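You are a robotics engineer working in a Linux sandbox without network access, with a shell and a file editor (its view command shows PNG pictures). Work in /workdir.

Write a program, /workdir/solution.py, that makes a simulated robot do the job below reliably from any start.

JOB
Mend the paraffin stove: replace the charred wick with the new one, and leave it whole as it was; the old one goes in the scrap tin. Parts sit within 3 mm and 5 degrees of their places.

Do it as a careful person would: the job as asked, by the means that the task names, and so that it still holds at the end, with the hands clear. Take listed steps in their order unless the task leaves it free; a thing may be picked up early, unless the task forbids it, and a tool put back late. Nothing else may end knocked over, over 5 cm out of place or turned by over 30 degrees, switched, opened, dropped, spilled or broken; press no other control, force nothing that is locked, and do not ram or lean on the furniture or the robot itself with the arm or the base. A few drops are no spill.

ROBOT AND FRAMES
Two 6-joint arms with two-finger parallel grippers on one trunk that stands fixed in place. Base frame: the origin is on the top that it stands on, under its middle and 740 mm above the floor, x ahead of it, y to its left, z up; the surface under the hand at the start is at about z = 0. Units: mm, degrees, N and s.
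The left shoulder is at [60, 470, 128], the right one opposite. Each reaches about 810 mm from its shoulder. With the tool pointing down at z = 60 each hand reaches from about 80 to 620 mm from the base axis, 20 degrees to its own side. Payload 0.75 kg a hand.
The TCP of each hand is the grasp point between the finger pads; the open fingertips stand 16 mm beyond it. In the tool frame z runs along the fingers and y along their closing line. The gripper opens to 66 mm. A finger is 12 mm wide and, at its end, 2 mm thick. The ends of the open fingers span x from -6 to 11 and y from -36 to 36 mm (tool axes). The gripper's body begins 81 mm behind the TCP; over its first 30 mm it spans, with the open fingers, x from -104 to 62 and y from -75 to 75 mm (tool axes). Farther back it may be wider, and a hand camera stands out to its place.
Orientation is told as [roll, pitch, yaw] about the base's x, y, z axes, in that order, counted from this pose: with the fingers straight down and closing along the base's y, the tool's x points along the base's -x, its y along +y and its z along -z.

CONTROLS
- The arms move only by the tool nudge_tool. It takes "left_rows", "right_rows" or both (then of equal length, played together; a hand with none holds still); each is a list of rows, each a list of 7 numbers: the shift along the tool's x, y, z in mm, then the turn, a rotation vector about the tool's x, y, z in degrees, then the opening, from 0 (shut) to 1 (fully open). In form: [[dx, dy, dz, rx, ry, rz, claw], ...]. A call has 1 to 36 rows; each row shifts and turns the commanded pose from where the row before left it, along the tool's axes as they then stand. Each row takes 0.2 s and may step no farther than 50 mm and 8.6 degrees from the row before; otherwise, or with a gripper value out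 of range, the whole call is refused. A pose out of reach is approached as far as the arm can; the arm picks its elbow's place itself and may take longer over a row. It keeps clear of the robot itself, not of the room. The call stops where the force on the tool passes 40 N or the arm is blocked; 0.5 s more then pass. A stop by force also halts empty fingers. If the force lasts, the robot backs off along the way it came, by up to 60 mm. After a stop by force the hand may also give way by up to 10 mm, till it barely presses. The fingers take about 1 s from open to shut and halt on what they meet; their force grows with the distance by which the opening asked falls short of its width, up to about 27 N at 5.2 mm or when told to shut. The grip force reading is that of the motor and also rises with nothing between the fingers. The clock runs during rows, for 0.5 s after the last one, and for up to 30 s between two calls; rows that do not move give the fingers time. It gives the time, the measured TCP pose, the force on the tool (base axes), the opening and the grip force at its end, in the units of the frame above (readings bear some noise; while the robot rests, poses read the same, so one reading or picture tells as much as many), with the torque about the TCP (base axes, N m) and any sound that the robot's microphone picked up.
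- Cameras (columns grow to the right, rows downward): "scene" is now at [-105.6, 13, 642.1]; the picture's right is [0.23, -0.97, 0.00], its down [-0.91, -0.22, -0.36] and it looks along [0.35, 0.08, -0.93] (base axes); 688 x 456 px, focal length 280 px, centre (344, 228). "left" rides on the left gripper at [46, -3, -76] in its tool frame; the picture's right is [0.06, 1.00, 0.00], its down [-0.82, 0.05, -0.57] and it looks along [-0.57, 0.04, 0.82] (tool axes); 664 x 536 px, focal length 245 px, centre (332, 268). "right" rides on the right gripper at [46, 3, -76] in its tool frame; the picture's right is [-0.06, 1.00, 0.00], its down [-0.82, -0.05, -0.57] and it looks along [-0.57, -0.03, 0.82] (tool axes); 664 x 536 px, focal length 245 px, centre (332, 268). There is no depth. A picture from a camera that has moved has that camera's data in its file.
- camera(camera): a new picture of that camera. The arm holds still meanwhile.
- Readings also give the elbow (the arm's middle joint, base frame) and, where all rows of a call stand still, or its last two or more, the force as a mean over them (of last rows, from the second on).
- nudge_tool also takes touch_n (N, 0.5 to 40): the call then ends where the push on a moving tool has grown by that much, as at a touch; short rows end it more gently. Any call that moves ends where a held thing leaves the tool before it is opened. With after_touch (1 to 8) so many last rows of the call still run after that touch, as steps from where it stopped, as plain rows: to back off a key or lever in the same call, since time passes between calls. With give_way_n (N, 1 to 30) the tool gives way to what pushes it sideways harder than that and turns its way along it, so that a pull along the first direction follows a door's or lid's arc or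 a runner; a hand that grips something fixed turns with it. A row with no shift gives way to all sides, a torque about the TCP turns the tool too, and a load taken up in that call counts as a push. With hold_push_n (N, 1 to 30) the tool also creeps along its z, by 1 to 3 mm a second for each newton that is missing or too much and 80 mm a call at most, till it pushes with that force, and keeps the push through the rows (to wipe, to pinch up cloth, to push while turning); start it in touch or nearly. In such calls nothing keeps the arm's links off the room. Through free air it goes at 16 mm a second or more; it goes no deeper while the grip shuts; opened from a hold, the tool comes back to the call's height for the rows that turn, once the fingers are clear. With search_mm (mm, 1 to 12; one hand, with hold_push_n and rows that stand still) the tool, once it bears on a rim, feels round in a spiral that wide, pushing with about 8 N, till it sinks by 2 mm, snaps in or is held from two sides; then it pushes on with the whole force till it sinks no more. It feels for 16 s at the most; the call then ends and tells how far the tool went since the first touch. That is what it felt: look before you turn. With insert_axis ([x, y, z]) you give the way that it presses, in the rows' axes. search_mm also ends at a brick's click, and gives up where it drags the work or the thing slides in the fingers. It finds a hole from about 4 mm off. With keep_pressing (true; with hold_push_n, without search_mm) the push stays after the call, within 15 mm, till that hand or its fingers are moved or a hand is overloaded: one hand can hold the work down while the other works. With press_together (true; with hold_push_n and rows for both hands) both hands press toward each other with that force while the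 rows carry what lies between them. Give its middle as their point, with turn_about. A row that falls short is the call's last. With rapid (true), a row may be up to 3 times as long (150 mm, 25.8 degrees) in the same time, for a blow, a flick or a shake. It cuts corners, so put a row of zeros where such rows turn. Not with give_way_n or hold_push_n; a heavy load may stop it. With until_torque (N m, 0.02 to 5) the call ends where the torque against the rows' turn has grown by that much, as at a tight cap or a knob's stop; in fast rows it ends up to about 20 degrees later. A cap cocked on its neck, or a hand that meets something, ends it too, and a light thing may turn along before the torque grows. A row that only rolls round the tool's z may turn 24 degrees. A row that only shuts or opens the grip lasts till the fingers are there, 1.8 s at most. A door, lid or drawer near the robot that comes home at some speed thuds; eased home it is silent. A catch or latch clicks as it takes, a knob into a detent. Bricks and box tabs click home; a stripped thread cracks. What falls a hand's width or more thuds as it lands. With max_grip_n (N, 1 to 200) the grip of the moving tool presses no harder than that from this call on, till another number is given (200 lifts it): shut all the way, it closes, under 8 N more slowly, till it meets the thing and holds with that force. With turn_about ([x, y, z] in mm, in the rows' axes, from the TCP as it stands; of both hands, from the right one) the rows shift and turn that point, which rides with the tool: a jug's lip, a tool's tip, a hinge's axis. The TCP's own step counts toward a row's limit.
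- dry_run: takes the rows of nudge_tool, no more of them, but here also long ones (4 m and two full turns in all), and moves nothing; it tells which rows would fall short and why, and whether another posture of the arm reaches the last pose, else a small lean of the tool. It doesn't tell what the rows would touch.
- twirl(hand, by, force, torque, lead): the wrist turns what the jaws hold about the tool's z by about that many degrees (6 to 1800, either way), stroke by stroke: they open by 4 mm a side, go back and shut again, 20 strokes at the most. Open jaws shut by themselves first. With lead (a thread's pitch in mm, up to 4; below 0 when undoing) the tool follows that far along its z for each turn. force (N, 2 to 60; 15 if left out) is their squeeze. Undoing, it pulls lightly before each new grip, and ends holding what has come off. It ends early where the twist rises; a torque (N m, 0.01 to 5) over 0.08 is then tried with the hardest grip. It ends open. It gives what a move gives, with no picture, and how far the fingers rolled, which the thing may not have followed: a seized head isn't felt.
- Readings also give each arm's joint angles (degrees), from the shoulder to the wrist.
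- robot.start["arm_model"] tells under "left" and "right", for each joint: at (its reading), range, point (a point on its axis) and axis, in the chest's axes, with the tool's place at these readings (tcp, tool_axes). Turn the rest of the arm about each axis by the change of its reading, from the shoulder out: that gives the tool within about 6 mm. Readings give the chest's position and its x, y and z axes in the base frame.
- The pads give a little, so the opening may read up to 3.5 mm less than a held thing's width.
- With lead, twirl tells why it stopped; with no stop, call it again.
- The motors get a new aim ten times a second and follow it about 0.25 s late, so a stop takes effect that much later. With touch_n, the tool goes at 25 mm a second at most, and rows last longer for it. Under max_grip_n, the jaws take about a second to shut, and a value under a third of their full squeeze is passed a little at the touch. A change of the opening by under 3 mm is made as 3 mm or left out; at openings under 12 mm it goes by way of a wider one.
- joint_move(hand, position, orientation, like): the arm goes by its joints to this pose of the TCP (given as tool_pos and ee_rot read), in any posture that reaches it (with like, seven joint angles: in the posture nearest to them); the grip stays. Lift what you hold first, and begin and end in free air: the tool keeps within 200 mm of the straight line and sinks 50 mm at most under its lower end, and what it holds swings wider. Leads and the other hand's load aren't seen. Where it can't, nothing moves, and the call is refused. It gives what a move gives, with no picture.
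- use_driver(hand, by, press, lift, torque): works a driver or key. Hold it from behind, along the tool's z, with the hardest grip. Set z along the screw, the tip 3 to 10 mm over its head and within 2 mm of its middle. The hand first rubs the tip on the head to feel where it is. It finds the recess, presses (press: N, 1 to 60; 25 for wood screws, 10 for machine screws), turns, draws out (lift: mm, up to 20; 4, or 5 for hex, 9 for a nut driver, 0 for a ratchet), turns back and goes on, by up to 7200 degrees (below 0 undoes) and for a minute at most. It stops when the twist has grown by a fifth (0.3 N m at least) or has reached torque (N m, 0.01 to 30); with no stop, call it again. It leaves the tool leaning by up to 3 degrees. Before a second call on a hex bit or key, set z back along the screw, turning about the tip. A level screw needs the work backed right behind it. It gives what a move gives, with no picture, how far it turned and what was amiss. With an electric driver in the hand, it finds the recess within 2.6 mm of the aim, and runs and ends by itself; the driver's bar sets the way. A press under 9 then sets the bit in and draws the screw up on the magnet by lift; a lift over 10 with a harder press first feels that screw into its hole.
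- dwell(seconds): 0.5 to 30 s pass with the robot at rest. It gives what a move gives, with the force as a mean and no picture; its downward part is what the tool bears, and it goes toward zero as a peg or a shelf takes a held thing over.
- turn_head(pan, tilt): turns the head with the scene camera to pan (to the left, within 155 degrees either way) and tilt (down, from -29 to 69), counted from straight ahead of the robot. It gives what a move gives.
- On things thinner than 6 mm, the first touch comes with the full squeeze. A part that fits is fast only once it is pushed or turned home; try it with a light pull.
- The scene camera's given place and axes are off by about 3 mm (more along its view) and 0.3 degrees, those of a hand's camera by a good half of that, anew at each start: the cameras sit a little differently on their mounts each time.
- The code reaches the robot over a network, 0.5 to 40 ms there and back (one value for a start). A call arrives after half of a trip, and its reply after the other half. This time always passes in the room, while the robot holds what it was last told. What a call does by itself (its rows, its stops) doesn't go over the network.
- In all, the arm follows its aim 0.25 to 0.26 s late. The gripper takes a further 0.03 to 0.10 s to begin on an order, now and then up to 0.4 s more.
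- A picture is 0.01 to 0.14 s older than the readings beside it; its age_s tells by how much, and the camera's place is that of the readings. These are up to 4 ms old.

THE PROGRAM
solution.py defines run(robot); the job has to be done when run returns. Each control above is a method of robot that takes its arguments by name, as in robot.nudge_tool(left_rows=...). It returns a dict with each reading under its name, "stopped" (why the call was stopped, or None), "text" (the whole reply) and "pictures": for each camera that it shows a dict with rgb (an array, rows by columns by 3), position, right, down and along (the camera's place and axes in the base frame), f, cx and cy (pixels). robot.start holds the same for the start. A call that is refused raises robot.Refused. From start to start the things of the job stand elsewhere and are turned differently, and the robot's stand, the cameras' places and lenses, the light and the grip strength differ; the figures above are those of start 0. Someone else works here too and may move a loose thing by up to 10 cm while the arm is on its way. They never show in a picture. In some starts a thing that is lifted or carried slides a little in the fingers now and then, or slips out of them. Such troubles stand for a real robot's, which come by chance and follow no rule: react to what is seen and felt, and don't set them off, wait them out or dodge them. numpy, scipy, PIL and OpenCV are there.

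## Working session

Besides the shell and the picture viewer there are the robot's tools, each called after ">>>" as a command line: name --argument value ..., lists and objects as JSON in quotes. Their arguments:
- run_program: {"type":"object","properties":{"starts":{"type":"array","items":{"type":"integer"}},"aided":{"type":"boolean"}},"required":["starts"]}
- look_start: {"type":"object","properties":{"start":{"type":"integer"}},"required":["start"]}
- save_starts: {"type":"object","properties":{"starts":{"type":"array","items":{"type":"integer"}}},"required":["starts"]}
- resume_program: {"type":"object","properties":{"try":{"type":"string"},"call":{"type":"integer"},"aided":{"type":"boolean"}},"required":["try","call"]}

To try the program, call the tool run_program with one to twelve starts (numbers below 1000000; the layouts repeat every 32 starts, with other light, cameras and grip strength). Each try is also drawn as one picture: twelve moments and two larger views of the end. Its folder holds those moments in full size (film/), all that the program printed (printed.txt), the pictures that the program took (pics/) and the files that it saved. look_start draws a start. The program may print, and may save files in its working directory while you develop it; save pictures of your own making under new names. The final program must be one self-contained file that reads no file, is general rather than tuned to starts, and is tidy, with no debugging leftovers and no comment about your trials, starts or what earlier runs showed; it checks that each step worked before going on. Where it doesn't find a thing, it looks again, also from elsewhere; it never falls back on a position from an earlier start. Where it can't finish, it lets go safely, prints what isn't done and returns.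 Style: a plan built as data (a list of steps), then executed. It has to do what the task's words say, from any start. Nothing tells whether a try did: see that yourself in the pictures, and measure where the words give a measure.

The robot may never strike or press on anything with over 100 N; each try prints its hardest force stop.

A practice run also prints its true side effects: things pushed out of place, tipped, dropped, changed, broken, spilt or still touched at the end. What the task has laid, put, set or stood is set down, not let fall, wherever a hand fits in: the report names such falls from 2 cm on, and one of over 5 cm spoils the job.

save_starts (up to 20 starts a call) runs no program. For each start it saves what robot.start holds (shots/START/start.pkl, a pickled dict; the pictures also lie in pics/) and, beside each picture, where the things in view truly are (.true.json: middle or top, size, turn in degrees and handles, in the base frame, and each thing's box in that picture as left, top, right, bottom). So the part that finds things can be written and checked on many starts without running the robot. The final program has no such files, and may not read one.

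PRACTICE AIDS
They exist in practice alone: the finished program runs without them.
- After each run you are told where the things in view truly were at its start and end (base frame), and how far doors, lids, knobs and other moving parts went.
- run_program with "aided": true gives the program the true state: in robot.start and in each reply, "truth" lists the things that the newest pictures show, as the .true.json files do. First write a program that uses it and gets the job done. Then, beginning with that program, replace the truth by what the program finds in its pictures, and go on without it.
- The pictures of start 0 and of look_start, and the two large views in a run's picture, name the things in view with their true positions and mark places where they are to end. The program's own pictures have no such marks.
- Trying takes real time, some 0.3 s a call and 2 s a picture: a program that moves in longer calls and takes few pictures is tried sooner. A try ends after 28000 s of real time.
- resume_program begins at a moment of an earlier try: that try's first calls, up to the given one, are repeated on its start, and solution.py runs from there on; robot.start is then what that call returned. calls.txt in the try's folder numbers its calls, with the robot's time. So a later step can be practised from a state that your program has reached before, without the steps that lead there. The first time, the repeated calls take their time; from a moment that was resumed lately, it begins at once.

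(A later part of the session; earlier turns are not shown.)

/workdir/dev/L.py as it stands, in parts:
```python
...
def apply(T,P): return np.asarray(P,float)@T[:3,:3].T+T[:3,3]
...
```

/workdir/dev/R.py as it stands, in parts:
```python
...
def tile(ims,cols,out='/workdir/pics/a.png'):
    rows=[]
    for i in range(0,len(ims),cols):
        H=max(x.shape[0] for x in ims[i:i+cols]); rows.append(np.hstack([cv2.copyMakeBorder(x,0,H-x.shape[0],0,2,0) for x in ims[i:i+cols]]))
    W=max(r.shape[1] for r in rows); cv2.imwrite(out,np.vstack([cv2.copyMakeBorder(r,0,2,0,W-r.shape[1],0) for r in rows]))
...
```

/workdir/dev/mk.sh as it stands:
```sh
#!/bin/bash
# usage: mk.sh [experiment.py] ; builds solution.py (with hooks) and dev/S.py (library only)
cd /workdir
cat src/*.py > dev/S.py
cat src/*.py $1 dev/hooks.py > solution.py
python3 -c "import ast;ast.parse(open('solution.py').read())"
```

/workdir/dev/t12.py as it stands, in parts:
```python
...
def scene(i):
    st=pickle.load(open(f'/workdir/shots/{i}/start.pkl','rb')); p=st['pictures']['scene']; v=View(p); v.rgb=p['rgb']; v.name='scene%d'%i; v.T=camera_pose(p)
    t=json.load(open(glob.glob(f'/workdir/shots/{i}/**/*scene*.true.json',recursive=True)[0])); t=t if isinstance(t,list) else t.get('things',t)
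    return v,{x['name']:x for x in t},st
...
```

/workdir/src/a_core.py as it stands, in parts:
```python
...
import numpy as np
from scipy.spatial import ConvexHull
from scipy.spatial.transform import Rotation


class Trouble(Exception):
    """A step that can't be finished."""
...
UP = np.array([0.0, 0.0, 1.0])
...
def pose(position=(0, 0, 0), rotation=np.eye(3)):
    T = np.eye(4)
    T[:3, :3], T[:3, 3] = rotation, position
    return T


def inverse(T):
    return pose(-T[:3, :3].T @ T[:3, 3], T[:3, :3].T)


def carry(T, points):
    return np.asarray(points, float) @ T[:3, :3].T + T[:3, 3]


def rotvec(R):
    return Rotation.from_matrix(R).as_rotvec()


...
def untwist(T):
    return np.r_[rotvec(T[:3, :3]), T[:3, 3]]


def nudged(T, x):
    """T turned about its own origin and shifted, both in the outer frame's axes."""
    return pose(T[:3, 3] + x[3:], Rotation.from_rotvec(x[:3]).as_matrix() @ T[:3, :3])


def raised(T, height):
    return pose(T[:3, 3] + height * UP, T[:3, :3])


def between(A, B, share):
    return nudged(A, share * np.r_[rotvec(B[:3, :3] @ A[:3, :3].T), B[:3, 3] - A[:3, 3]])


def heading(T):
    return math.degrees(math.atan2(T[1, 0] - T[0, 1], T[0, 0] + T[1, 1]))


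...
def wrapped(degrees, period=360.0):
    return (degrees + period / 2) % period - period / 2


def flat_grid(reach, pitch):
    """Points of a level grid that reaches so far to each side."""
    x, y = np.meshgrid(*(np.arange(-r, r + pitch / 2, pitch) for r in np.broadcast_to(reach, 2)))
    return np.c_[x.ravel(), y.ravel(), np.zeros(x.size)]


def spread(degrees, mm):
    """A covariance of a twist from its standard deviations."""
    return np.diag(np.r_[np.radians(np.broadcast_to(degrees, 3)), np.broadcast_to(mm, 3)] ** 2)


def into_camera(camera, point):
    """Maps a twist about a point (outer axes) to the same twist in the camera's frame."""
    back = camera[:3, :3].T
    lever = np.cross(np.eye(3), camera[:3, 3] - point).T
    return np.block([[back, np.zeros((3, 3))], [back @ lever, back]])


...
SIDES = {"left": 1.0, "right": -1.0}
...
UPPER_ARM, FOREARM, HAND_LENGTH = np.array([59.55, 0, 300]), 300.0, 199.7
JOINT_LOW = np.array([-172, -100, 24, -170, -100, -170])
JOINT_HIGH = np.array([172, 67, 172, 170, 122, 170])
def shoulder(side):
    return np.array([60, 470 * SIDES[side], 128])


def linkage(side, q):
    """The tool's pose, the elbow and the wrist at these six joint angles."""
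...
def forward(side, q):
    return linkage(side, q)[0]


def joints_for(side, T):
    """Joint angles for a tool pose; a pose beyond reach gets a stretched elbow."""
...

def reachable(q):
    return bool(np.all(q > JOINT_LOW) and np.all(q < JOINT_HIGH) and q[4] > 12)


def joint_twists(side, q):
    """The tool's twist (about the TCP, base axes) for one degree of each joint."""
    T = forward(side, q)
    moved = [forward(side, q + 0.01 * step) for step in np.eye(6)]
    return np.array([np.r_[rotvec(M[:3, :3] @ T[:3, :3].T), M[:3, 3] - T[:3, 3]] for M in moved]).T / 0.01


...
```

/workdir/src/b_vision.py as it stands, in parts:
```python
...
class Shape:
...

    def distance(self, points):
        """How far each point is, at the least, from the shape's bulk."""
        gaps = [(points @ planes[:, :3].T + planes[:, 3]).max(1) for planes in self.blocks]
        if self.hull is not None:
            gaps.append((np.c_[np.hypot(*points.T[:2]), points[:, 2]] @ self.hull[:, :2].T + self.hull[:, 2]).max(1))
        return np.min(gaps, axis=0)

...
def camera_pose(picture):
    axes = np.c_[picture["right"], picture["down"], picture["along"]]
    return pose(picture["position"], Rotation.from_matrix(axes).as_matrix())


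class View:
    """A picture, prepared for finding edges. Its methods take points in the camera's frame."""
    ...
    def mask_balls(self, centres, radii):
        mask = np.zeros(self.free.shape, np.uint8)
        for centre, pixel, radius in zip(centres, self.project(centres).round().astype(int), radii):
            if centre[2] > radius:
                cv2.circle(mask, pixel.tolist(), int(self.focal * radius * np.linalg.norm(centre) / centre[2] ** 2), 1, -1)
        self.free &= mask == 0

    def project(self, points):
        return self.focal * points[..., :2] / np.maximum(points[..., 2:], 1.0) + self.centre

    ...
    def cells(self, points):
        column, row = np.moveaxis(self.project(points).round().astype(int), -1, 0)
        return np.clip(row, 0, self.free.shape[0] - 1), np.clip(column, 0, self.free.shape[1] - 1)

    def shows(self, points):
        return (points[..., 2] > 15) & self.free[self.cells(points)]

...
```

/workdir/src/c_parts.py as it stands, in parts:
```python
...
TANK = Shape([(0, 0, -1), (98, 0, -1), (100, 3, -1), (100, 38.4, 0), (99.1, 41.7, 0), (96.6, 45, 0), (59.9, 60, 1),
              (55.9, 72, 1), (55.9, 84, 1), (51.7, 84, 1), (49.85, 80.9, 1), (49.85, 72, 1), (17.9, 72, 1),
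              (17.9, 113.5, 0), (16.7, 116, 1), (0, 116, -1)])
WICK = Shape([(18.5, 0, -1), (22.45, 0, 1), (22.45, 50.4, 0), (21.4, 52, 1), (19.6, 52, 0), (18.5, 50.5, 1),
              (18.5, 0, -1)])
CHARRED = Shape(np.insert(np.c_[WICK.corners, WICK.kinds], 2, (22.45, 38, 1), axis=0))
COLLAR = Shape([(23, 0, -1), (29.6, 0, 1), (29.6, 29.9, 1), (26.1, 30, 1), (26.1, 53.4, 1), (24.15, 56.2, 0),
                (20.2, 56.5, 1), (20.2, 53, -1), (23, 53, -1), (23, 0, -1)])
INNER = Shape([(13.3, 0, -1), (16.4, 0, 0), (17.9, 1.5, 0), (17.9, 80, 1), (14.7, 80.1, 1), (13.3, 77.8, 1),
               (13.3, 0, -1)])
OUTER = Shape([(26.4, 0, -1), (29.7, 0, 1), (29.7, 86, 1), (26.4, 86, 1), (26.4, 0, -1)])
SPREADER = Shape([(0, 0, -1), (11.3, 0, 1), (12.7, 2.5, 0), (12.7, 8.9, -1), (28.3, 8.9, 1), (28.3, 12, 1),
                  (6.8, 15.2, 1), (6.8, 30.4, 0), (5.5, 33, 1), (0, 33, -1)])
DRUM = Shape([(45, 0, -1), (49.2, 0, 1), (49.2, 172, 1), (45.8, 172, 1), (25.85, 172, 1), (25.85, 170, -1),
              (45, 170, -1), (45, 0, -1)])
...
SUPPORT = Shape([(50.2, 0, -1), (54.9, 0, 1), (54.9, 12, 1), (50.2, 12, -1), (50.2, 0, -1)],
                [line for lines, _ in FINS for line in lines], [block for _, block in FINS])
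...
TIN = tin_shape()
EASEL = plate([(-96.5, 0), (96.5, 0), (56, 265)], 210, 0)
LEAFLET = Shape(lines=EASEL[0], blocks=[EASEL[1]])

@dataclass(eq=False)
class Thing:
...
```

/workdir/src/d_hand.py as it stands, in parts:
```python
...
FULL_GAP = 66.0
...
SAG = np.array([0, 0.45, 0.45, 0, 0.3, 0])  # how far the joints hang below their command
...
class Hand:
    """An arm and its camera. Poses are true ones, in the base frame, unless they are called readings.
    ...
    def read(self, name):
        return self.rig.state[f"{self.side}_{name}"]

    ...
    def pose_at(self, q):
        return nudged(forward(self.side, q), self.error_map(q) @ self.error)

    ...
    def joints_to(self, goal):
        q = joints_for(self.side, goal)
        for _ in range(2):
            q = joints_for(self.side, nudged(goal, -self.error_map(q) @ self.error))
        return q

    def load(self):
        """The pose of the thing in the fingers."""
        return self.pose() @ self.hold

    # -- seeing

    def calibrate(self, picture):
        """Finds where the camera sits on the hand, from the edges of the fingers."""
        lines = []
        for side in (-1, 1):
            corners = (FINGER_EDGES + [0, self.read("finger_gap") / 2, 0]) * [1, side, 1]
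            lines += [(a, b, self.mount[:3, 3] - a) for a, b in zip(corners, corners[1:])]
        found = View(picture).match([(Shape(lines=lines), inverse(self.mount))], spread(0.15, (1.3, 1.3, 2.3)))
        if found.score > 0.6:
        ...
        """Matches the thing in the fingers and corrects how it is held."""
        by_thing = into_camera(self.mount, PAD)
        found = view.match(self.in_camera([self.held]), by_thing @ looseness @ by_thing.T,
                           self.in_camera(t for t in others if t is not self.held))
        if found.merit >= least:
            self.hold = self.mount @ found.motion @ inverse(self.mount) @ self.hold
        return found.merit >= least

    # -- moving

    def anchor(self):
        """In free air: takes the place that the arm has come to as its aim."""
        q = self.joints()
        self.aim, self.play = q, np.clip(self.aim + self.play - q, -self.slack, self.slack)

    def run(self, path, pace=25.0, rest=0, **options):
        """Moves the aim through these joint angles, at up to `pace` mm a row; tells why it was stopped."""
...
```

View /workdir/pics/a.png

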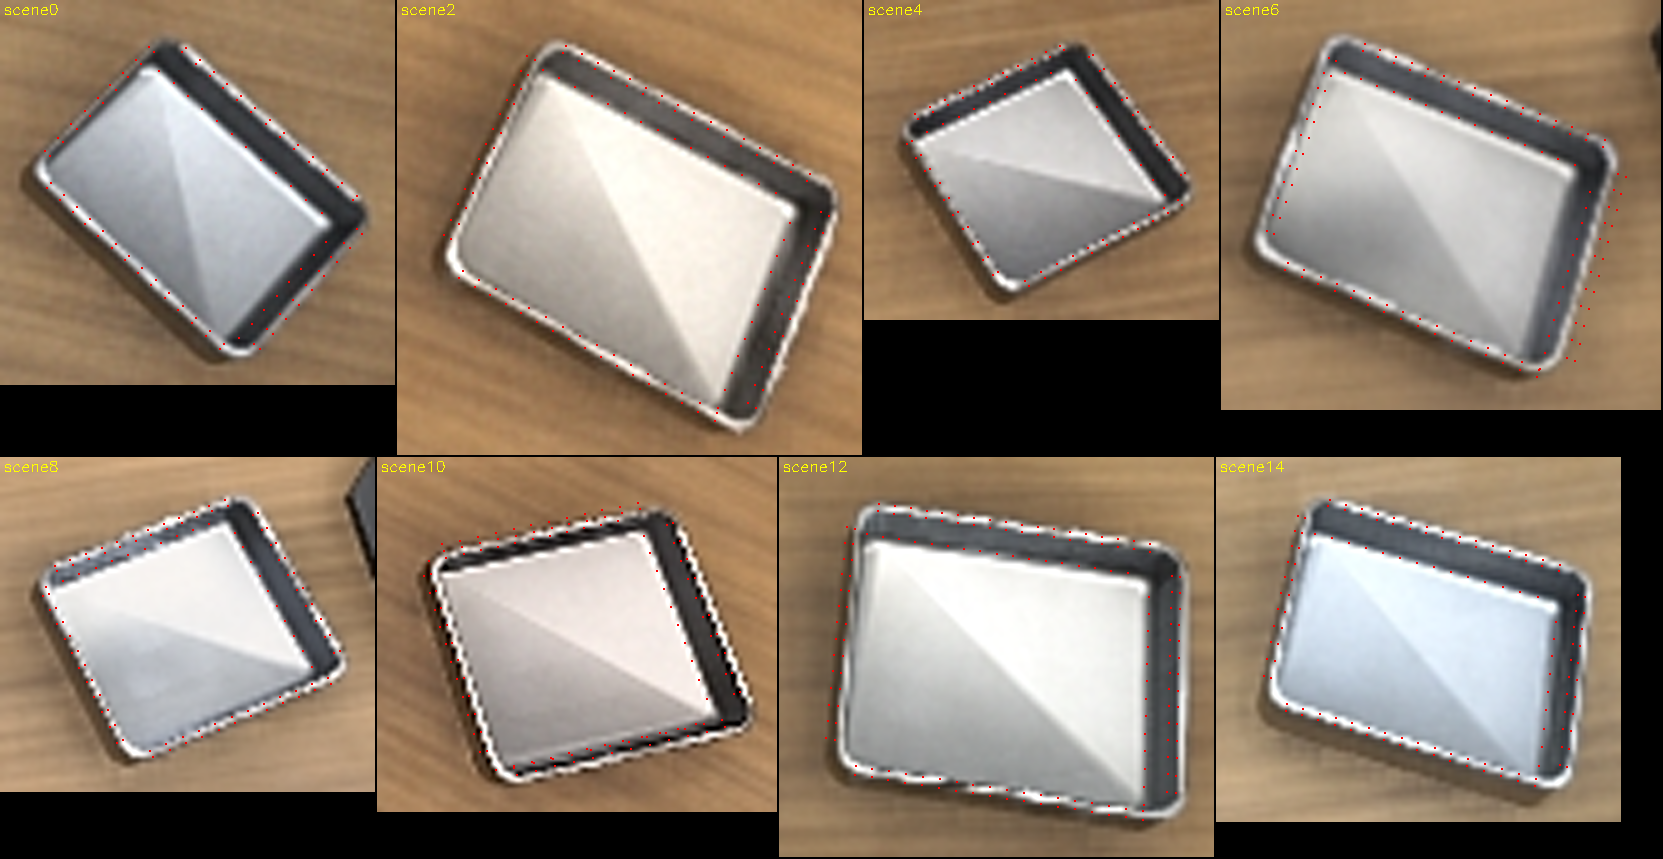

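```bash
cd /workdir && python3 - <<'E'
s=open('src/a_core.py').read()
s=s.replace('''def reachable(q):
    return bool(np.all(q > JOINT_LOW) and np.all(q < JOINT_HIGH) and q[4] > 12)
''','''def ease(q):
    """How many degrees the joints are from the ends of their useful ranges."""
    return min((q - JOINT_LOW).min(), (JOINT_HIGH - q).min())
''').replace("JOINT_LOW = np.array([-172, -100, 24, -170, -100, -170])","JOINT_LOW = np.array([-172, -100, 24, -170, 12, -170])")
s+='''

# The robot's bulk, as rows of (x, y, z, radius).

def chain(start, end, radius, count):
    return np.c_[np.linspace(start, end, count), np.full(count, radius)]


def moved_balls(T, balls):
    return np.c_[carry(T, balls[:, :3]), balls[:, 3]]


FINGER_BALLS = np.array([[4, 2, 9, 8], [3, 8, -9, 14], [0, 15, -32, 24], [-5, 24, -60, 28]], float)
PALM_BALLS = np.array([[x, y, -98, 24] for x in (-80, -50, -20, 10, 38) for y in (-52, -18, 18, 52)]
                      + [[0, 0, -130, 42], [0, 0, -165, 42], [0, 0, -200, 42], [-70, 0, -130, 42]], float)
TRUNK_BALLS = np.vstack([[0, 0, 20, 55], chain((-10, 0, 60), (-110, 0, 600), 34, 16),
                         *(chain((60, y, 30), (60, y, 130), 68, 3) for y in (-470, 470))])


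def arm_balls(side, q, gap):
    """The upper arm, and everything beyond the elbow."""
    T, elbow, wrist = linkage(side, q)
    finger = FINGER_BALLS + [0, gap / 2, 0, 0]
    gripper = moved_balls(T, np.vstack([finger, finger * [1, -1, 1, 1], PALM_BALLS]))
    middle = (elbow + wrist) / 2
    return (np.vstack([chain(shoulder(side), elbow, 30, 8), chain(elbow, middle, 36, 4)[:-1]]),
            np.vstack([chain(middle, wrist, 30, 4), gripper]))
'''
open('src/a_core.py','w').write(s)

s=open('src/b_vision.py').read()
s=s.replace('''    def distance(self, points):''','''    def bulk(self):
        """Balls of no size that fill the cylinder round the shape."""
        a = np.radians(np.arange(0, 360, 22.5))
        level = np.vstack([[0, 0], np.c_[np.cos(a), np.sin(a)], np.c_[np.cos(a), np.sin(a)][::2] / 2]) * self.radius
        heights = np.linspace(0, self.height, 2 + int(self.height / 40))
        return np.array([[x, y, z, 0] for z in heights for x, y in level])

    def distance(self, points):''')
open('src/b_vision.py','w').write(s)

s=open('src/c_parts.py').read()
s=s.replace("(56, 265)","(52, 265)")
s=s[:s.index('@dataclass(eq=False)')]+'''@dataclass(frozen=True)
class Fit:
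    """How a part sits on the stove, and how it is held."""
    shape: Shape
    seat: float  # the height of its foot on the stove
    mouth: float  # the height at which its foot meets the part that guides it
    pads: float  # the height of the finger pads above its foot
    width: float  # between the fingers
    across: float = 0.0  # from its axis to the middle of the grip
    force: float = 200.0
    finned: bool = False  # held along one of four fins
    pinched: bool = False  # held by its lid, so that it blinds the hand's camera


PARTS = {
    "new wick": Fit(WICK, seat=72, mouth=116, pads=38, width=44, force=15),
    "charred wick": Fit(CHARRED, seat=72, mouth=116, pads=38, width=44, force=15),
    "collar": Fit(COLLAR, seat=72, mouth=124, pads=42, width=51),
    "inner flame tube": Fit(INNER, seat=116, mouth=127, pads=62, width=34.5),
    "outer flame tube": Fit(OUTER, seat=102, mouth=128.5, pads=68, width=58),
    "flame spreader": Fit(SPREADER, seat=187, mouth=196, pads=24.5, width=12.5),
    "drum": Fit(DRUM, seat=72, mouth=84, pads=162, width=24, across=36, pinched=True),
    "pan support": Fit(SUPPORT, seat=232, mouth=244, pads=29, width=54.5, across=57.5, finned=True),
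}


@dataclass(eq=False)
class Thing:
    name: str
    shape: Shape
    pose: np.ndarray = None
    base: "Thing" = None  # what it sits on or in, if not the table

    @property
    def place(self):
        return self.pose[:3, 3]

    @property
    def fit(self):
        return PARTS[self.name]


class Rig:
    """The robot and its newest readings."""

    def __init__(self, robot):
        self.robot, self.state = robot, robot.start

    def call(self, name, **arguments):
        self.state = getattr(self.robot, name)(**arguments)
        return self.state

    def picture(self, camera):
        return self.robot.camera(camera=camera)["pictures"][camera]
'''
open('src/c_parts.py','w').write(s)
E
cat > src/e_table.py <<'E'


# ---------------------------------------------------------------- the table and what stands on it

WORK_MIDDLE, WORK_REACH = np.array([260.0, 0.0, 0.0]), np.array([340.0, 560.0])
HEAD_POSES = ((0, 62), (22, 56), (-22, 56), (0, 69))


def standing(mm, degrees=3.0):
    """How loosely a thing that stands on a level top is known."""
    return spread((0, 0, degrees), (mm, mm, 0))


class Table:
    """Where things are, as the head's camera sees them, and where there is room between them."""

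    def __init__(self, rig, hands):
        self.rig, self.hands = rig, hands
        self.stove, self.tin, self.leaflet = Thing("stove", TANK), Thing("scrap tin", TIN), Thing("leaflet", LEAFLET)
        self.parts = {name: Thing(name, fit.shape) for name, fit in PARTS.items()}
        self.head = None
        self.spots = WORK_MIDDLE + flat_grid(WORK_REACH + 100, 10)
        self.bare = np.zeros(len(self.spots), bool)

    def things(self):
        """Everything whose place is known and that no hand holds."""
        held = [hand.held for hand in self.hands]
        return [t for t in (self.stove, self.leaflet, self.tin, *self.parts.values())
                if t.pose is not None and t not in held]

    def group(self, thing):
        """The thing that stands on the table, and all that it bears."""
        base = thing.base or thing
        return [base] + [t for t in self.things() if t.base is base]

    def seat(self, part):
        return raised(self.stove.pose, part.fit.seat)

    def shift(self, base, foot):
        motion = foot @ inverse(base.pose)
        for thing in self.group(base):
            thing.pose = motion @ thing.pose

    # -- seeing

    def look(self, head=HEAD_POSES[0]):
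        if head != self.head:
            self.rig.call("turn_head", pan=head[0], tilt=head[1])
            self.head = head
        picture = self.rig.picture("scene")
        view, camera = View(picture), camera_pose(picture)
        balls = np.vstack([TRUNK_BALLS, *(hand.bulk() for hand in self.hands)])
        view.mask_balls(carry(inverse(camera), balls[:, :3]), balls[:, 3] + 6)
        return view, camera

    def sweep(self, view, camera, base, middle, reach, yaws=None, least=0.5):
        """The best place within reach where the group of this base shows and nothing else stands."""
        group = self.group(base)
        others = [t for t in self.things() if t not in group]
        items = [(t.shape, np.eye(4) if t is base else inverse(base.pose) @ t.pose) for t in group]
        if yaws is None:
            yaws = np.arange(0, 180 if base is self.tin else 90, 7.5) if any(t.shape.lines for t in group) else [0]
        for match, foot in view.sweep(items, camera, middle, reach, yaws, grain=2 + int(base.shape.radius / 60),
                                      others=[(t.shape, inverse(camera) @ t.pose) for t in others]):
            if match.merit > least and all(t.shape.distance(carry(inverse(t.pose), foot[:3, 3:].T + 5 * UP))[0] > 12
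                                           for t in others):
                return match, foot
        return None, None

    def find_all(self):
        """Finds the whole stove and the things round it, and where the table is bare."""
        wick = self.parts["new wick"]
        missing = [self.stove, self.leaflet, self.tin, wick]
        for head in HEAD_POSES:
            view, camera = self.look(head)
            if self.stove in missing:
                self.stove.pose = np.eye(4)
                for part in self.parts.values():
                    if part is not wick:
                        part.base, part.pose = self.stove, self.seat(part)
            for thing in list(missing):
                yaws = np.arange(-90, 91, 4) if thing is self.leaflet else None
                _, foot = self.sweep(view, camera, thing, WORK_MIDDLE, WORK_REACH, yaws)
                if foot is not None:
                    thing.pose = np.eye(4) if thing.pose is None else thing.pose
                    self.shift(thing, foot)
                    missing.remove(thing)
                elif thing is self.stove:
                    break
            self.note_bare(view, camera)
            if not missing:
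                return
        if missing != [self.leaflet]:
            raise Trouble("can't find the " + ", the ".join(t.name for t in missing))

    def note_bare(self, view, camera):
        """Notes the spots that show the colour which most of the table has."""
        points = carry(inverse(camera), self.spots)
        shown, colours = view.shows(points), np.log(view.image[view.cells(points)] + 4)
        tints = np.c_[np.diff(colours, axis=1), colours.mean(1) / 8]
        near = shown & np.all(np.abs(self.spots - WORK_MIDDLE)[:, :2] < 0.7 * WORK_REACH, axis=1)
        self.bare |= shown & (np.linalg.norm(tints - np.median(tints[near], axis=0), axis=1) < 0.14)

    def refresh(self):
        """Follows things that have been moved, as far as they are in sight; tells whether any were."""
        view, camera = self.look()
        moved = False
        for base in [t for t in self.things() if t.base is None]:
            group, by_foot = self.group(base), into_camera(camera, base.place)
            items, others = ([(t.shape, inverse(camera) @ t.pose) for t in self.things() if (t in group) == within]
                             for within in (True, False))
            here = view.match(items, by_foot @ spread((0.3, 0.3, 2), 3.5) @ by_foot.T, others)
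            if here.merit < 0.55:
                turns = (-10, -5, 0, 5, 10) if any(t.shape.lines for t in group) else (0,)
                _, foot = self.sweep(view, camera, base, base.place, 115, np.add(heading(base.pose), turns),
                                     least=max(0.55, here.merit + 0.15))
                if foot is not None and np.linalg.norm(foot[:3, 3] - base.place) > 8:
                    print(f"the {base.name} has been moved")
                    self.shift(base, foot)
                    moved = True
        return moved

    # -- room

    def clearance(self, hand, tools, gap, load=None, ignore=(), slack=0.0):
        """For each tool pose, the room round the arm and a (shape, hold) load; None if one is out of reach."""
        joints = np.array([joints_for(hand.side, T) for T in tools])
        if min(map(ease, joints)) < slack:
            return None
        upper, balls = map(np.array, zip(*(arm_balls(hand.side, q, gap) for q in joints)))
        if load:
            bulk = load[0].bulk()
            balls = np.concatenate([balls, [moved_balls(T @ load[1], bulk) for T in tools]], axis=1)
        flat = balls.reshape(-1, 4)
        fixed = np.vstack([TRUNK_BALLS, *(other.bulk() for other in self.hands if other is not hand)])
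        gaps = [(cdist(flat[:, :3], fixed[:, :3]) - fixed[:, 3]).min(1), flat[:, 2] + 25,
                np.concatenate([(cdist(b[:, :3], u[:8, :3]) - u[:8, 3]).min(1) for b, u in zip(balls, upper)])]
        gaps += [t.shape.distance(carry(inverse(t.pose), flat[:, :3])) for t in self.things() if t not in ignore]
        return (np.min(gaps, axis=0) - flat[:, 3]).reshape(len(tools), -1).min(1)

    def route(self, hand, goal):
        """Tool poses along a short and roomy way to the goal."""
        start, best, most = hand.pose(), None, 5.0
        slack = min(0.0, ease(joints_for(hand.side, start)) - 2)
        for corners in sorted(self.ways(start, goal), key=way_length):
            tools = [T for A, B in zip(corners, corners[1:]) for T in steps(A, B, 20.0)]
            room = self.clearance(hand, tools, hand.read("finger_gap"), hand.burden(), slack=slack)
            if room is None or np.abs(np.diff([joints_for(hand.side, T) for T in [start, *tools]], axis=0)).max() > 30:
                continue
            from_ends = cdist([T[:3, 3] for T in tools], [start[:3, 3], goal[:3, 3]]).min(1)
            room = (room + np.maximum(22 - 0.25 * from_ends, 0)).min()
            if room > most + 2:
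                best, most = tools, room
            if most > 32:
                break
        if best is None:
            raise Trouble(f"the {hand.side} hand has no free way")
        return best

    @staticmethod
    def ways(start, goal):
        yield [start, goal]
        low, high = sorted([start[2, 3], goal[2, 3]])
        for top in high + np.array([0, 30, 70, 120]):
            up, over = raised(start, top - start[2, 3]), raised(goal, top - goal[2, 3])
            yield from ([start, up, goal], [start, over, goal], [start, up, over, goal])
        chance = np.random.default_rng(0)
        for _ in range(200):
            corners = [between(start, goal, share) for share in np.sort(chance.uniform(-0.1, 1.1, 2)).clip(0, 1)]
            for T in corners:
                T[:3, 3] = *(T[:2, 3] + chance.normal(0, 55, 2)), chance.uniform(low, high + 90)
            yield [start, *corners, goal]

    def parking(self, part, busy):
        """Bare spots for a part, the best first: roomy, near the stove, and clear of the busy balls."""
        rows = len(np.unique(self.spots[:, 1]))
        bare = cv2.medianBlur(self.bare.reshape(rows, -1).astype(np.uint8), 3)
        room = 10 * cv2.distanceTransform(bare, cv2.DIST_L2, 5).ravel() + 10
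        for thing in self.things():
            room = np.minimum(room, thing.shape.distance(carry(inverse(thing.pose), self.spots + 10 * UP)))
        low = busy[busy[:, 2] - busy[:, 3] < part.shape.height + 25]
        if len(low):
            room = np.minimum(room, (cdist(self.spots[:, :2], low[:, :2]) - low[:, 3]).min(1) + 10)
        room -= part.shape.radius
        worth = np.minimum(room, 65) - 0.15 * np.linalg.norm(self.spots - self.stove.place, axis=1)
        order = np.argsort(-worth)
        return self.spots[order[room[order] > 18]]


def way_length(corners):
    return np.linalg.norm(np.diff([T[:3, 3] for T in corners], axis=0), axis=1).sum()
E
python3 - <<'E'
s=open('/workdir/src/a_core.py').read()
s=s.replace("from scipy.spatial import ConvexHull\n","from scipy.spatial import ConvexHull\nfrom scipy.spatial.distance import cdist\n")
s=s.replace('''def heading(T):''','''def steps(A, B, spacing):
    """Poses on the straight way from A to B, without A."""
    turned = math.degrees(np.linalg.norm(rotvec(B[:3, :3] @ A[:3, :3].T)))
    count = max(1, math.ceil(max(np.linalg.norm(B[:3, 3] - A[:3, 3]) / spacing, turned / 6)))
    return [between(A, B, (i + 1) / count) for i in range(count)]


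def heading(T):''')
open('/workdir/src/a_core.py','w').write(s)

s=open('/workdir/src/d_hand.py').read()
s=s.replace('''    # -- seeing
''','''    def burden(self):
        return self.held and (self.held.shape, self.hold)

    def bulk(self):
        balls = [*arm_balls(self.side, self.joints(), self.read("finger_gap"))]
        if self.held:
            balls.append(moved_balls(self.load(), self.held.shape.bulk() + [0, 0, 0, 10]))
        return np.vstack(balls)

    # -- seeing
''')
a=s.index('    # -- moving')
s=s[:a]+'''    def learn_load(self, seen):
        """Takes in where another camera has seen the thing in the fingers."""
        tool, true = self.pose(), seen @ inverse(self.hold)
        self.error[9:] += np.r_[rotvec(true[:3, :3] @ tool[:3, :3].T), true[:3, 3] - tool[:3, 3]]

    # -- moving

    def anchor(self):
        """In free air: takes the place that the arm has come to as its aim."""
        q = self.joints()
        self.aim, self.play = q, np.clip(self.aim + self.play - q, -self.slack, self.slack)

    def run(self, path, pace=25.0, rest=0, take_up=1.0, **options):
        """Moves the aim through these joint angles, at up to `pace` mm a row."""
        rows = []
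        for q in path:
            here = forward(self.side, self.aim + self.play - SAG)
            self.play = take_up * np.where(np.abs(q - self.aim) > 0.03, np.sign(q - self.aim) * self.slack, self.play)
            self.aim = np.array(q, float)
            step = untwist(inverse(here) @ forward(self.side, self.aim + self.play - SAG))
            count = max(1, math.ceil(max(np.linalg.norm(step[3:]) / pace, math.degrees(np.linalg.norm(step[:3])) / 6)))
            for i in range(count):
                shift = Rotation.from_rotvec(-step[:3] * i / count).apply(step[3:] / count)
                rows.append([*shift.tolist(), *np.degrees(step[:3] / count).tolist(), self.claw])
        rows += [[0.0] * 6 + [self.claw]] * rest
        for i in range(0, len(rows), 36):
            stopped = self.rig.call("nudge_tool", **{f"{self.side}_rows": rows[i:i + 36]}, **options)["stopped"]
            if stopped:
                self.anchor()
                raise Trouble(f"the {self.side} hand was stopped: {stopped}")

    def relax(self):
        """Stops pressing on whatever it touches."""
        self.run([self.joints()], pace=8.0, take_up=0.0)

    def follow(self, tools, pace=25.0):
        """Through free air, along these poses."""
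        self.anchor()
        self.run([self.joints_to(T) for T in tools], pace)

    def glide(self, goal, pace=15.0):
        self.follow(steps(self.pose(), goal, 20.0), pace)

    def big_joint_step(self, q, point, shift):
        """The change of the three big joints that shifts a point of the tool's frame."""
        twists = joint_twists(self.side, q)[:, :3].T
        rates = twists[:, 3:] + np.cross(twists[:, :3], forward(self.side, q)[:3, :3] @ point)
        return np.r_[np.linalg.solve(rates.T, shift), 0, 0, 0]

    def above(self, goal, point, height):
        """The pose from which the big joints alone lower a point of the tool's frame to its goal."""
        q = self.joints_to(goal)
        T = self.pose_at(q + self.big_joint_step(q, point, height * UP))
        return nudged(T, np.r_[0, 0, 0, carry(goal, point) + height * UP - carry(T, point)])

    def trim(self, point, goal, tolerance=0.45, tries=6):
        """Brings a point of the tool's frame to a goal by the big joints, as the wrist moves in jerks."""
        for attempt in range(tries):
            self.anchor()
            miss = goal - carry(self.pose(), point)
            if np.linalg.norm(miss * [1, 1, 0.25]) < tolerance * (1 + 0.15 * attempt):
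                break
            self.run([self.aim + self.big_joint_step(self.aim, point, miss)], pace=8.0)

    def settle(self, goal, point, tolerance=0.45):
        """Comes to a pose in free air: first in its turn, then exactly with one point."""
        for _ in range(3):
            if np.abs(self.joints_to(goal) - self.joints())[3:].max() < 0.7:
                break
            self.glide(goal)
        self.trim(point, carry(goal, point), tolerance)

    def creep(self, point, goal, step, patience=4.5):
        """Moves a point of the tool's frame up or down to a goal, steering at each step; False if held up."""
        self.anchor()
        wanted = carry(self.pose(), point)[2]
        way = math.copysign(1, goal[2] - wanted)
        while True:
            miss = goal - carry(self.pose(), point)
            if way * miss[2] < 0.8:
                return True
            if way * (wanted - goal[2] + miss[2]) > patience:
                return False
            rise = way * min(step, max(way * miss[2], 1.5))
            wanted += rise
            shift = np.r_[0.8 * np.clip(miss[:2], -2, 2), rise]
            self.run([self.aim + self.big_joint_step(self.aim, point, shift)], pace=8.0)

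    def slide(self, point, height, patience=7.0):
        """Moves a guided point of the tool's frame up or down to a height, without steering; False if held up."""
        way = math.copysign(1, height - carry(self.pose(), point)[2])
        while True:
            at, aimed = carry(self.pose(), point)[2], self.pose_at(self.aim)
            if way * (height - at) < 0.8:
                return True
            if way * (carry(aimed, point)[2] - at) > patience:
                return False
            rise = way * np.clip(way * (height - at), 2.5, 8.0)
            self.run([self.joints_to(T) for T in steps(aimed, raised(aimed, rise), 4.0)], pace=5.0)

    def shake(self):
        """A small, dying shake about the aim, which frees a part that binds."""
        middle, swing = self.aim, np.array([0.25, -0.45, 0.35, 0.3, 0.3, 0.2])
        self.run([middle + size * swing for size in (1, -1, 0.7, -0.7, 0.4, -0.4, 0)], pace=4.0)

    def gauge_slack(self):
        """Measures the big joints' slack by how far a swing there and back falls short."""
        swing = np.array([1.5, -1.5, 1.5, 0, 0, 0])
        self.anchor()
        middle, ends = self.aim, []
        for sign in (1, -1, 1):
            self.run([middle + sign * swing], pace=8.0)
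            ends.append(self.joints())
        short = np.abs(swing) - np.abs(ends[0] + ends[2] - 2 * ends[1]) / 4
        self.slack[:3] = np.clip(self.slack + short, 0.05, 1.2)[:3]

    def set_gap(self, gap, **options):
        self.claw = float(np.clip(gap / FULL_GAP, 0, 1))
        self.run([], rest=3, **options)
'''
open('/workdir/src/d_hand.py','w').write(s)
E
echo > dev/x0.py; dev/mk.sh dev/x0.py; cd dev; cat > t14.py <<'E'
from t12 import *
import time
class Fake:
    def __init__(s,st): s.start=st; s.n=0
    def camera(s,camera): s.n+=1; return s.start
    def turn_head(s,**k): return s.start
def world(i):
    v,t,st=scene(i); rig=Rig(Fake(st)); hs=[Hand(rig,s,st['pictures'][s]) for s in SIDES]; return Table(rig,hs),t,st
if __name__=='__main__':
  _sw=View.sweep; SC=[]
  def sw(self,*a,**k):
    t0=time.time(); r=_sw(self,*a,**k); far=[m.merit for m,f in r if np.linalg.norm(f[:3,3]-r[0][1][:3,3])>30]
    SC.append(f'{r[0][0].merit:.2f}/{max(far,default=0):.2f} {time.time()-t0:.0f}s'); return r
  View.sweep=sw; ims=[]
  for i in range(int(sys.argv[1]),32,int(sys.argv[2])):
    T,t,st=world(i); SC.clear()
    try: T.find_all()
    except Trouble as e: print(e)
    out=[]
    for th,n,key,per,off in ((T.stove,'stove drum','centre',90,0),(T.leaflet,'leaflet','centre',360,90),(T.tin,'stove scrap','top',180,0),(T.parts['new wick'],'new wick','centre',1e-9,0)):
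        out.append('none' if th.pose is None else f"{np.round(th.place[:2]-t[n][key][:2]).astype(int)} {wrapped(heading(th.pose)-t[n]['yaw']-off,per):.0f}")
    print(i,' | '.join(f'{a} {b}' for a,b in zip(out,SC)),T.rig.robot.n,flush=True)
    v,cam=T.look(); im=st['pictures']['scene']['rgb'][:,:,::-1].copy(); im[~v.free]//=2
    for u in v.project(carry(inverse(cam),T.spots[T.bare])).round().astype(int): cv2.circle(im,u.tolist(),0,(255,0,0))
    ims.append(im)
  tile(ims[:6],3,f'../pics/{"ab"[int(sys.argv[1])%2]}.png')
E
export OMP_NUM_THREADS=1; python3 t14.py 0 2 > /tmp/o0 & python3 t14.py 1 2 > /tmp/o1; wait; cat /tmp/o0 /tmp/o1
```

```text
Still running in the background as job /tmp/bash_jobs.1000/005655d3526b (pid 2732).
```

View /workdir/pics/a.png

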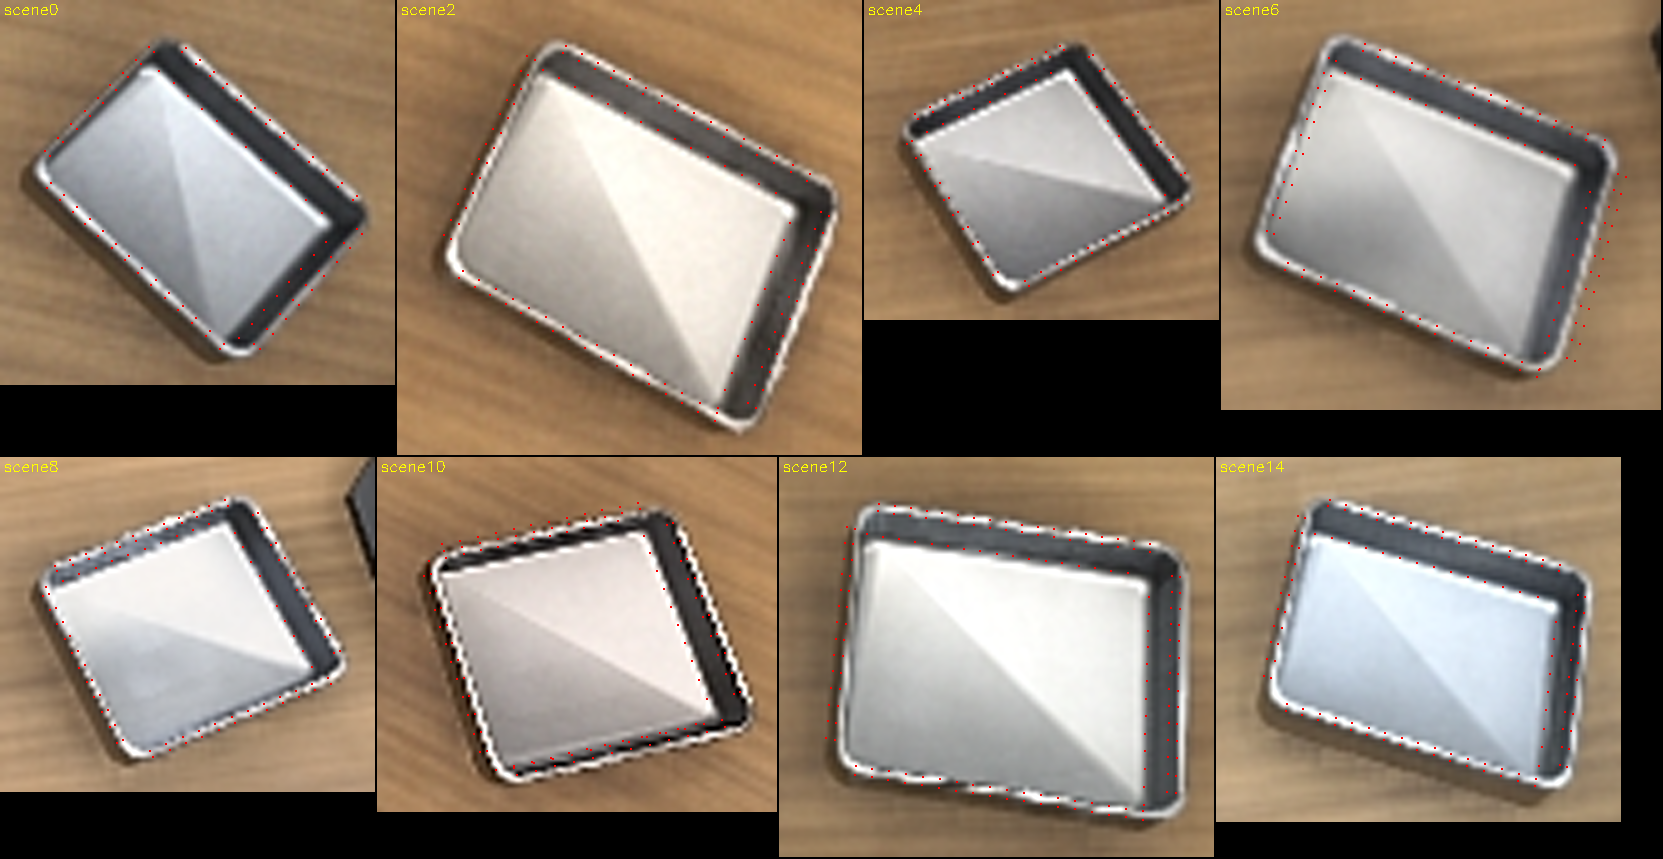

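```bash
cat /tmp/o0; echo ---; cat /tmp/o1; ls /tmp/bash_jobs.1000/005655d3526b; ps aux | grep t14 | head; cd /workdir; wc -l src/*.py dev/*.py
```

```text
can't find the scrap tin
0 [-1  2] 0 0.80/0.34 17s | [2 4] 0 0.67/0.36 4s | none 0.00/0.00 3s | [0 5] 0 0.67/0.52 1s 4
can't find the scrap tin
2 [ 3 -2] -0 0.82/0.30 17s | [10  0] 0 0.90/0.43 4s | none 0.30/0.00 4s | [2 2] -0 0.76/0.54 1s 4
can't find the new wick
4 [0 0] -0 0.80/0.34 12s | [ 4 -2] -1 0.92/0.39 2s | [-6  1] -0 0.73/0.53 2s | none 0.54/0.37 1s 4
can't find the scrap tin, the new wick
6 [4 4] -0 0.81/0.27 22s | [7 4] -0 0.74/0.49 4s | none 0.00/0.00 4s | none 0.46/0.38 1s 4
can't find the stove, the leaflet, the scrap tin, the new wick
8 [-170  -50] 0 0.33/0.29 15s | none 0.33/0.29 17s | none 0.33/0.29 17s | none 0.33/0.29 14s 4
can't find the scrap tin
10 [ 1 -7] -0 0.85/0.37 11s | [ 3 -5] 0 0.84/0.38 3s | none 0.00/0.00 2s | [ 1 -4] -0 0.72/0.50 1s 4
can't find the scrap tin, the new wick
12 [-1 -1] 0 0.88/0.27 22s | [-4  0] -0 0.84/0.51 4s | none 0.00/0.00 4s | none 0.00/0.00 1s 4
can't find the new wick
14 [3 0] -0 0.86/0.32 17s | [ 8 -1] -0 0.82/0.56 3s | [0 2] -1 0.69/0.00 3s | none 0.47/0.00 1s 4
can't find the scrap tin, the new wick
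16 [0 3] 0 0.86/0.28 23s | [2 7] 0 0.68/0.35 4s | none 0.00/0.00 4s | none 0.45/0.00 1s 4
can't find the scrap tin, the new wick
18 [2 4] 0 0.84/0.29 21s | [5 6] 0 0.78/0.53 5s | none 0.43/0.00 4s | none 0.36/0.34 1s 4
can't find the scrap tin, the new wick
20 [1 1] 0 0.83/0.30 21s | [1 1] 0 0.78/0.29 5s | none 0.00/0.00 4s | none 0.59/0.00 1s 4
can't find the scrap tin, the new wick
22 [3 2] 0 0.83/0.36 17s | [5 2] 0 0.77/0.43 4s | none 0.00/0.00 3s | none 0.54/0.00 1s 4
can't find the scrap tin, the new wick
24 [0 3] 0 0.81/0.32 21s | [0 3] 1 0.83/0.33 4s | none 0.23/0.00 4s | none 0.48/0.00 1s 4
can't find the scrap tin, the new wick
26 [3 0] 0 0.79/0.33 21s | [3 1] 0 0.83/0.36 5s | none 0.00/0.00 4s | none 0.49/0.00 1s 4
can't find the scrap tin
28 [ 3 -1] 0 0.79/0.32 19s | [4 0] 0 0.83/0.36 3s | none 0.00/0.00 3s | [3 0] -0 0.68/0.41 1s 4
---
can't find the scrap tin, the new wick
1 [ 1 -2] -0 0.85/0.32 19s | [ 3 -2] 0 0.72/0.49 3s | none 0.00/0.00 3s | none 0.33/0.00 1s 4
can't find the stove, the leaflet, the scrap tin, the new wick
3 [-170    0] 0 0.31/0.00 18s | none 0.31/0.00 20s | none 0.31/0.00 26s | none 0.31/0.00 26s 4
can't find the stove, the leaflet, the scrap tin, the new wick
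5 [-170 -100] 0 0.34/0.29 25s | none 0.34/0.29 24s | none 0.34/0.29 25s | none 0.34/0.29 19s 4
can't find the scrap tin, the new wick
7 [5 2] 0 0.76/0.35 17s | [7 4] 0 0.81/0.00 4s | none 0.00/0.00 3s | none 0.51/0.44 1s 4
can't find the scrap tin
9 [ 1 -4] -0 0.87/0.36 17s | [ 5 -5] 0 0.84/0.37 3s | none 0.00/0.00 3s | [ 4 -3] -0 0.76/0.42 1s 4
can't find the scrap tin, the new wick
11 [ 3 -1] -0 0.89/0.30 21s | [ 9 -1] -1 0.89/0.61 5s | none 0.00/0.00 4s | none 0.53/0.42 1s 4
can't find the scrap tin, the new wick
13 [ 5 -3] 0 0.82/0.32 20s | [ 7 -3] -0 0.77/0.51 4s | none 0.00/0.00 4s | none 0.51/0.00 1s 4
can't find the scrap tin, the new wick
15 [-2  1] 0 0.85/0.27 21s | [-1  0] 0 0.84/0.31 5s | none 0.00/0.00 4s | none 0.31/0.00 1s 4
can't find the scrap tin, the new wick
17 [-2 -1] -0 0.84/0.39 17s | [ 2 -3] 0 0.78/0.42 4s | none 0.00/0.00 3s | none 0.40/0.00 1s 4
can't find the stove, the leaflet, the scrap tin, the new wick
19 [-170 -100] 0 0.29/0.27 22s | none 0.29/0.27 22s | none 0.29/0.27 22s | none 0.29/0.27 21s 4
can't find the scrap tin
21 [-4  5] 0 0.85/0.30 21s | [-1  8] 0 0.69/0.38 4s | none 0.00/0.00 6s | [-5  9] -0 0.68/0.35 1s 4
can't find the new wick
23 [1 0] -0 0.79/0.31 21s | [4 0] -0 0.69/0.43 5s | [-3  1] -0 0.69/0.00 4s | none 0.00/0.00 1s 4
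pid
stderr
stdout
waiter
agent     2876  0.0  0.0   4320  2664 ?        S    04:00   0:00 grep t14
   206 src/a_core.py
   338 src/b_vision.py
    93 src/c_parts.py
   242 src/d_hand.py
   191 src/e_table.py
   238 dev/L.py
    88 dev/R.py
  1070 dev/S.py
    42 dev/ba.py
    34 dev/base0.py
     6 dev/geo0.py
    27 dev/hooks.py
    25 dev/kin.py
    59 dev/lib0.py
    18 dev/sheet.py
    21 dev/t1.py
    22 dev/t10.py
    10 dev/t11.py
    17 dev/t12.py
    11 dev/t13.py
    26 dev/t14.py
    20 dev/t2.py
    10 dev/t3.py
    15 dev/t4.py
    45 dev/t5.py
    15 dev/t6.py
     8 dev/t7.py
    30 dev/t8.py
    18 dev/t9.py
    16 dev/tools0.py
   157 dev/vis0.py
     1 dev/x0.py
    52 dev/x1.py
    48 dev/x2.py
  3219 total
```

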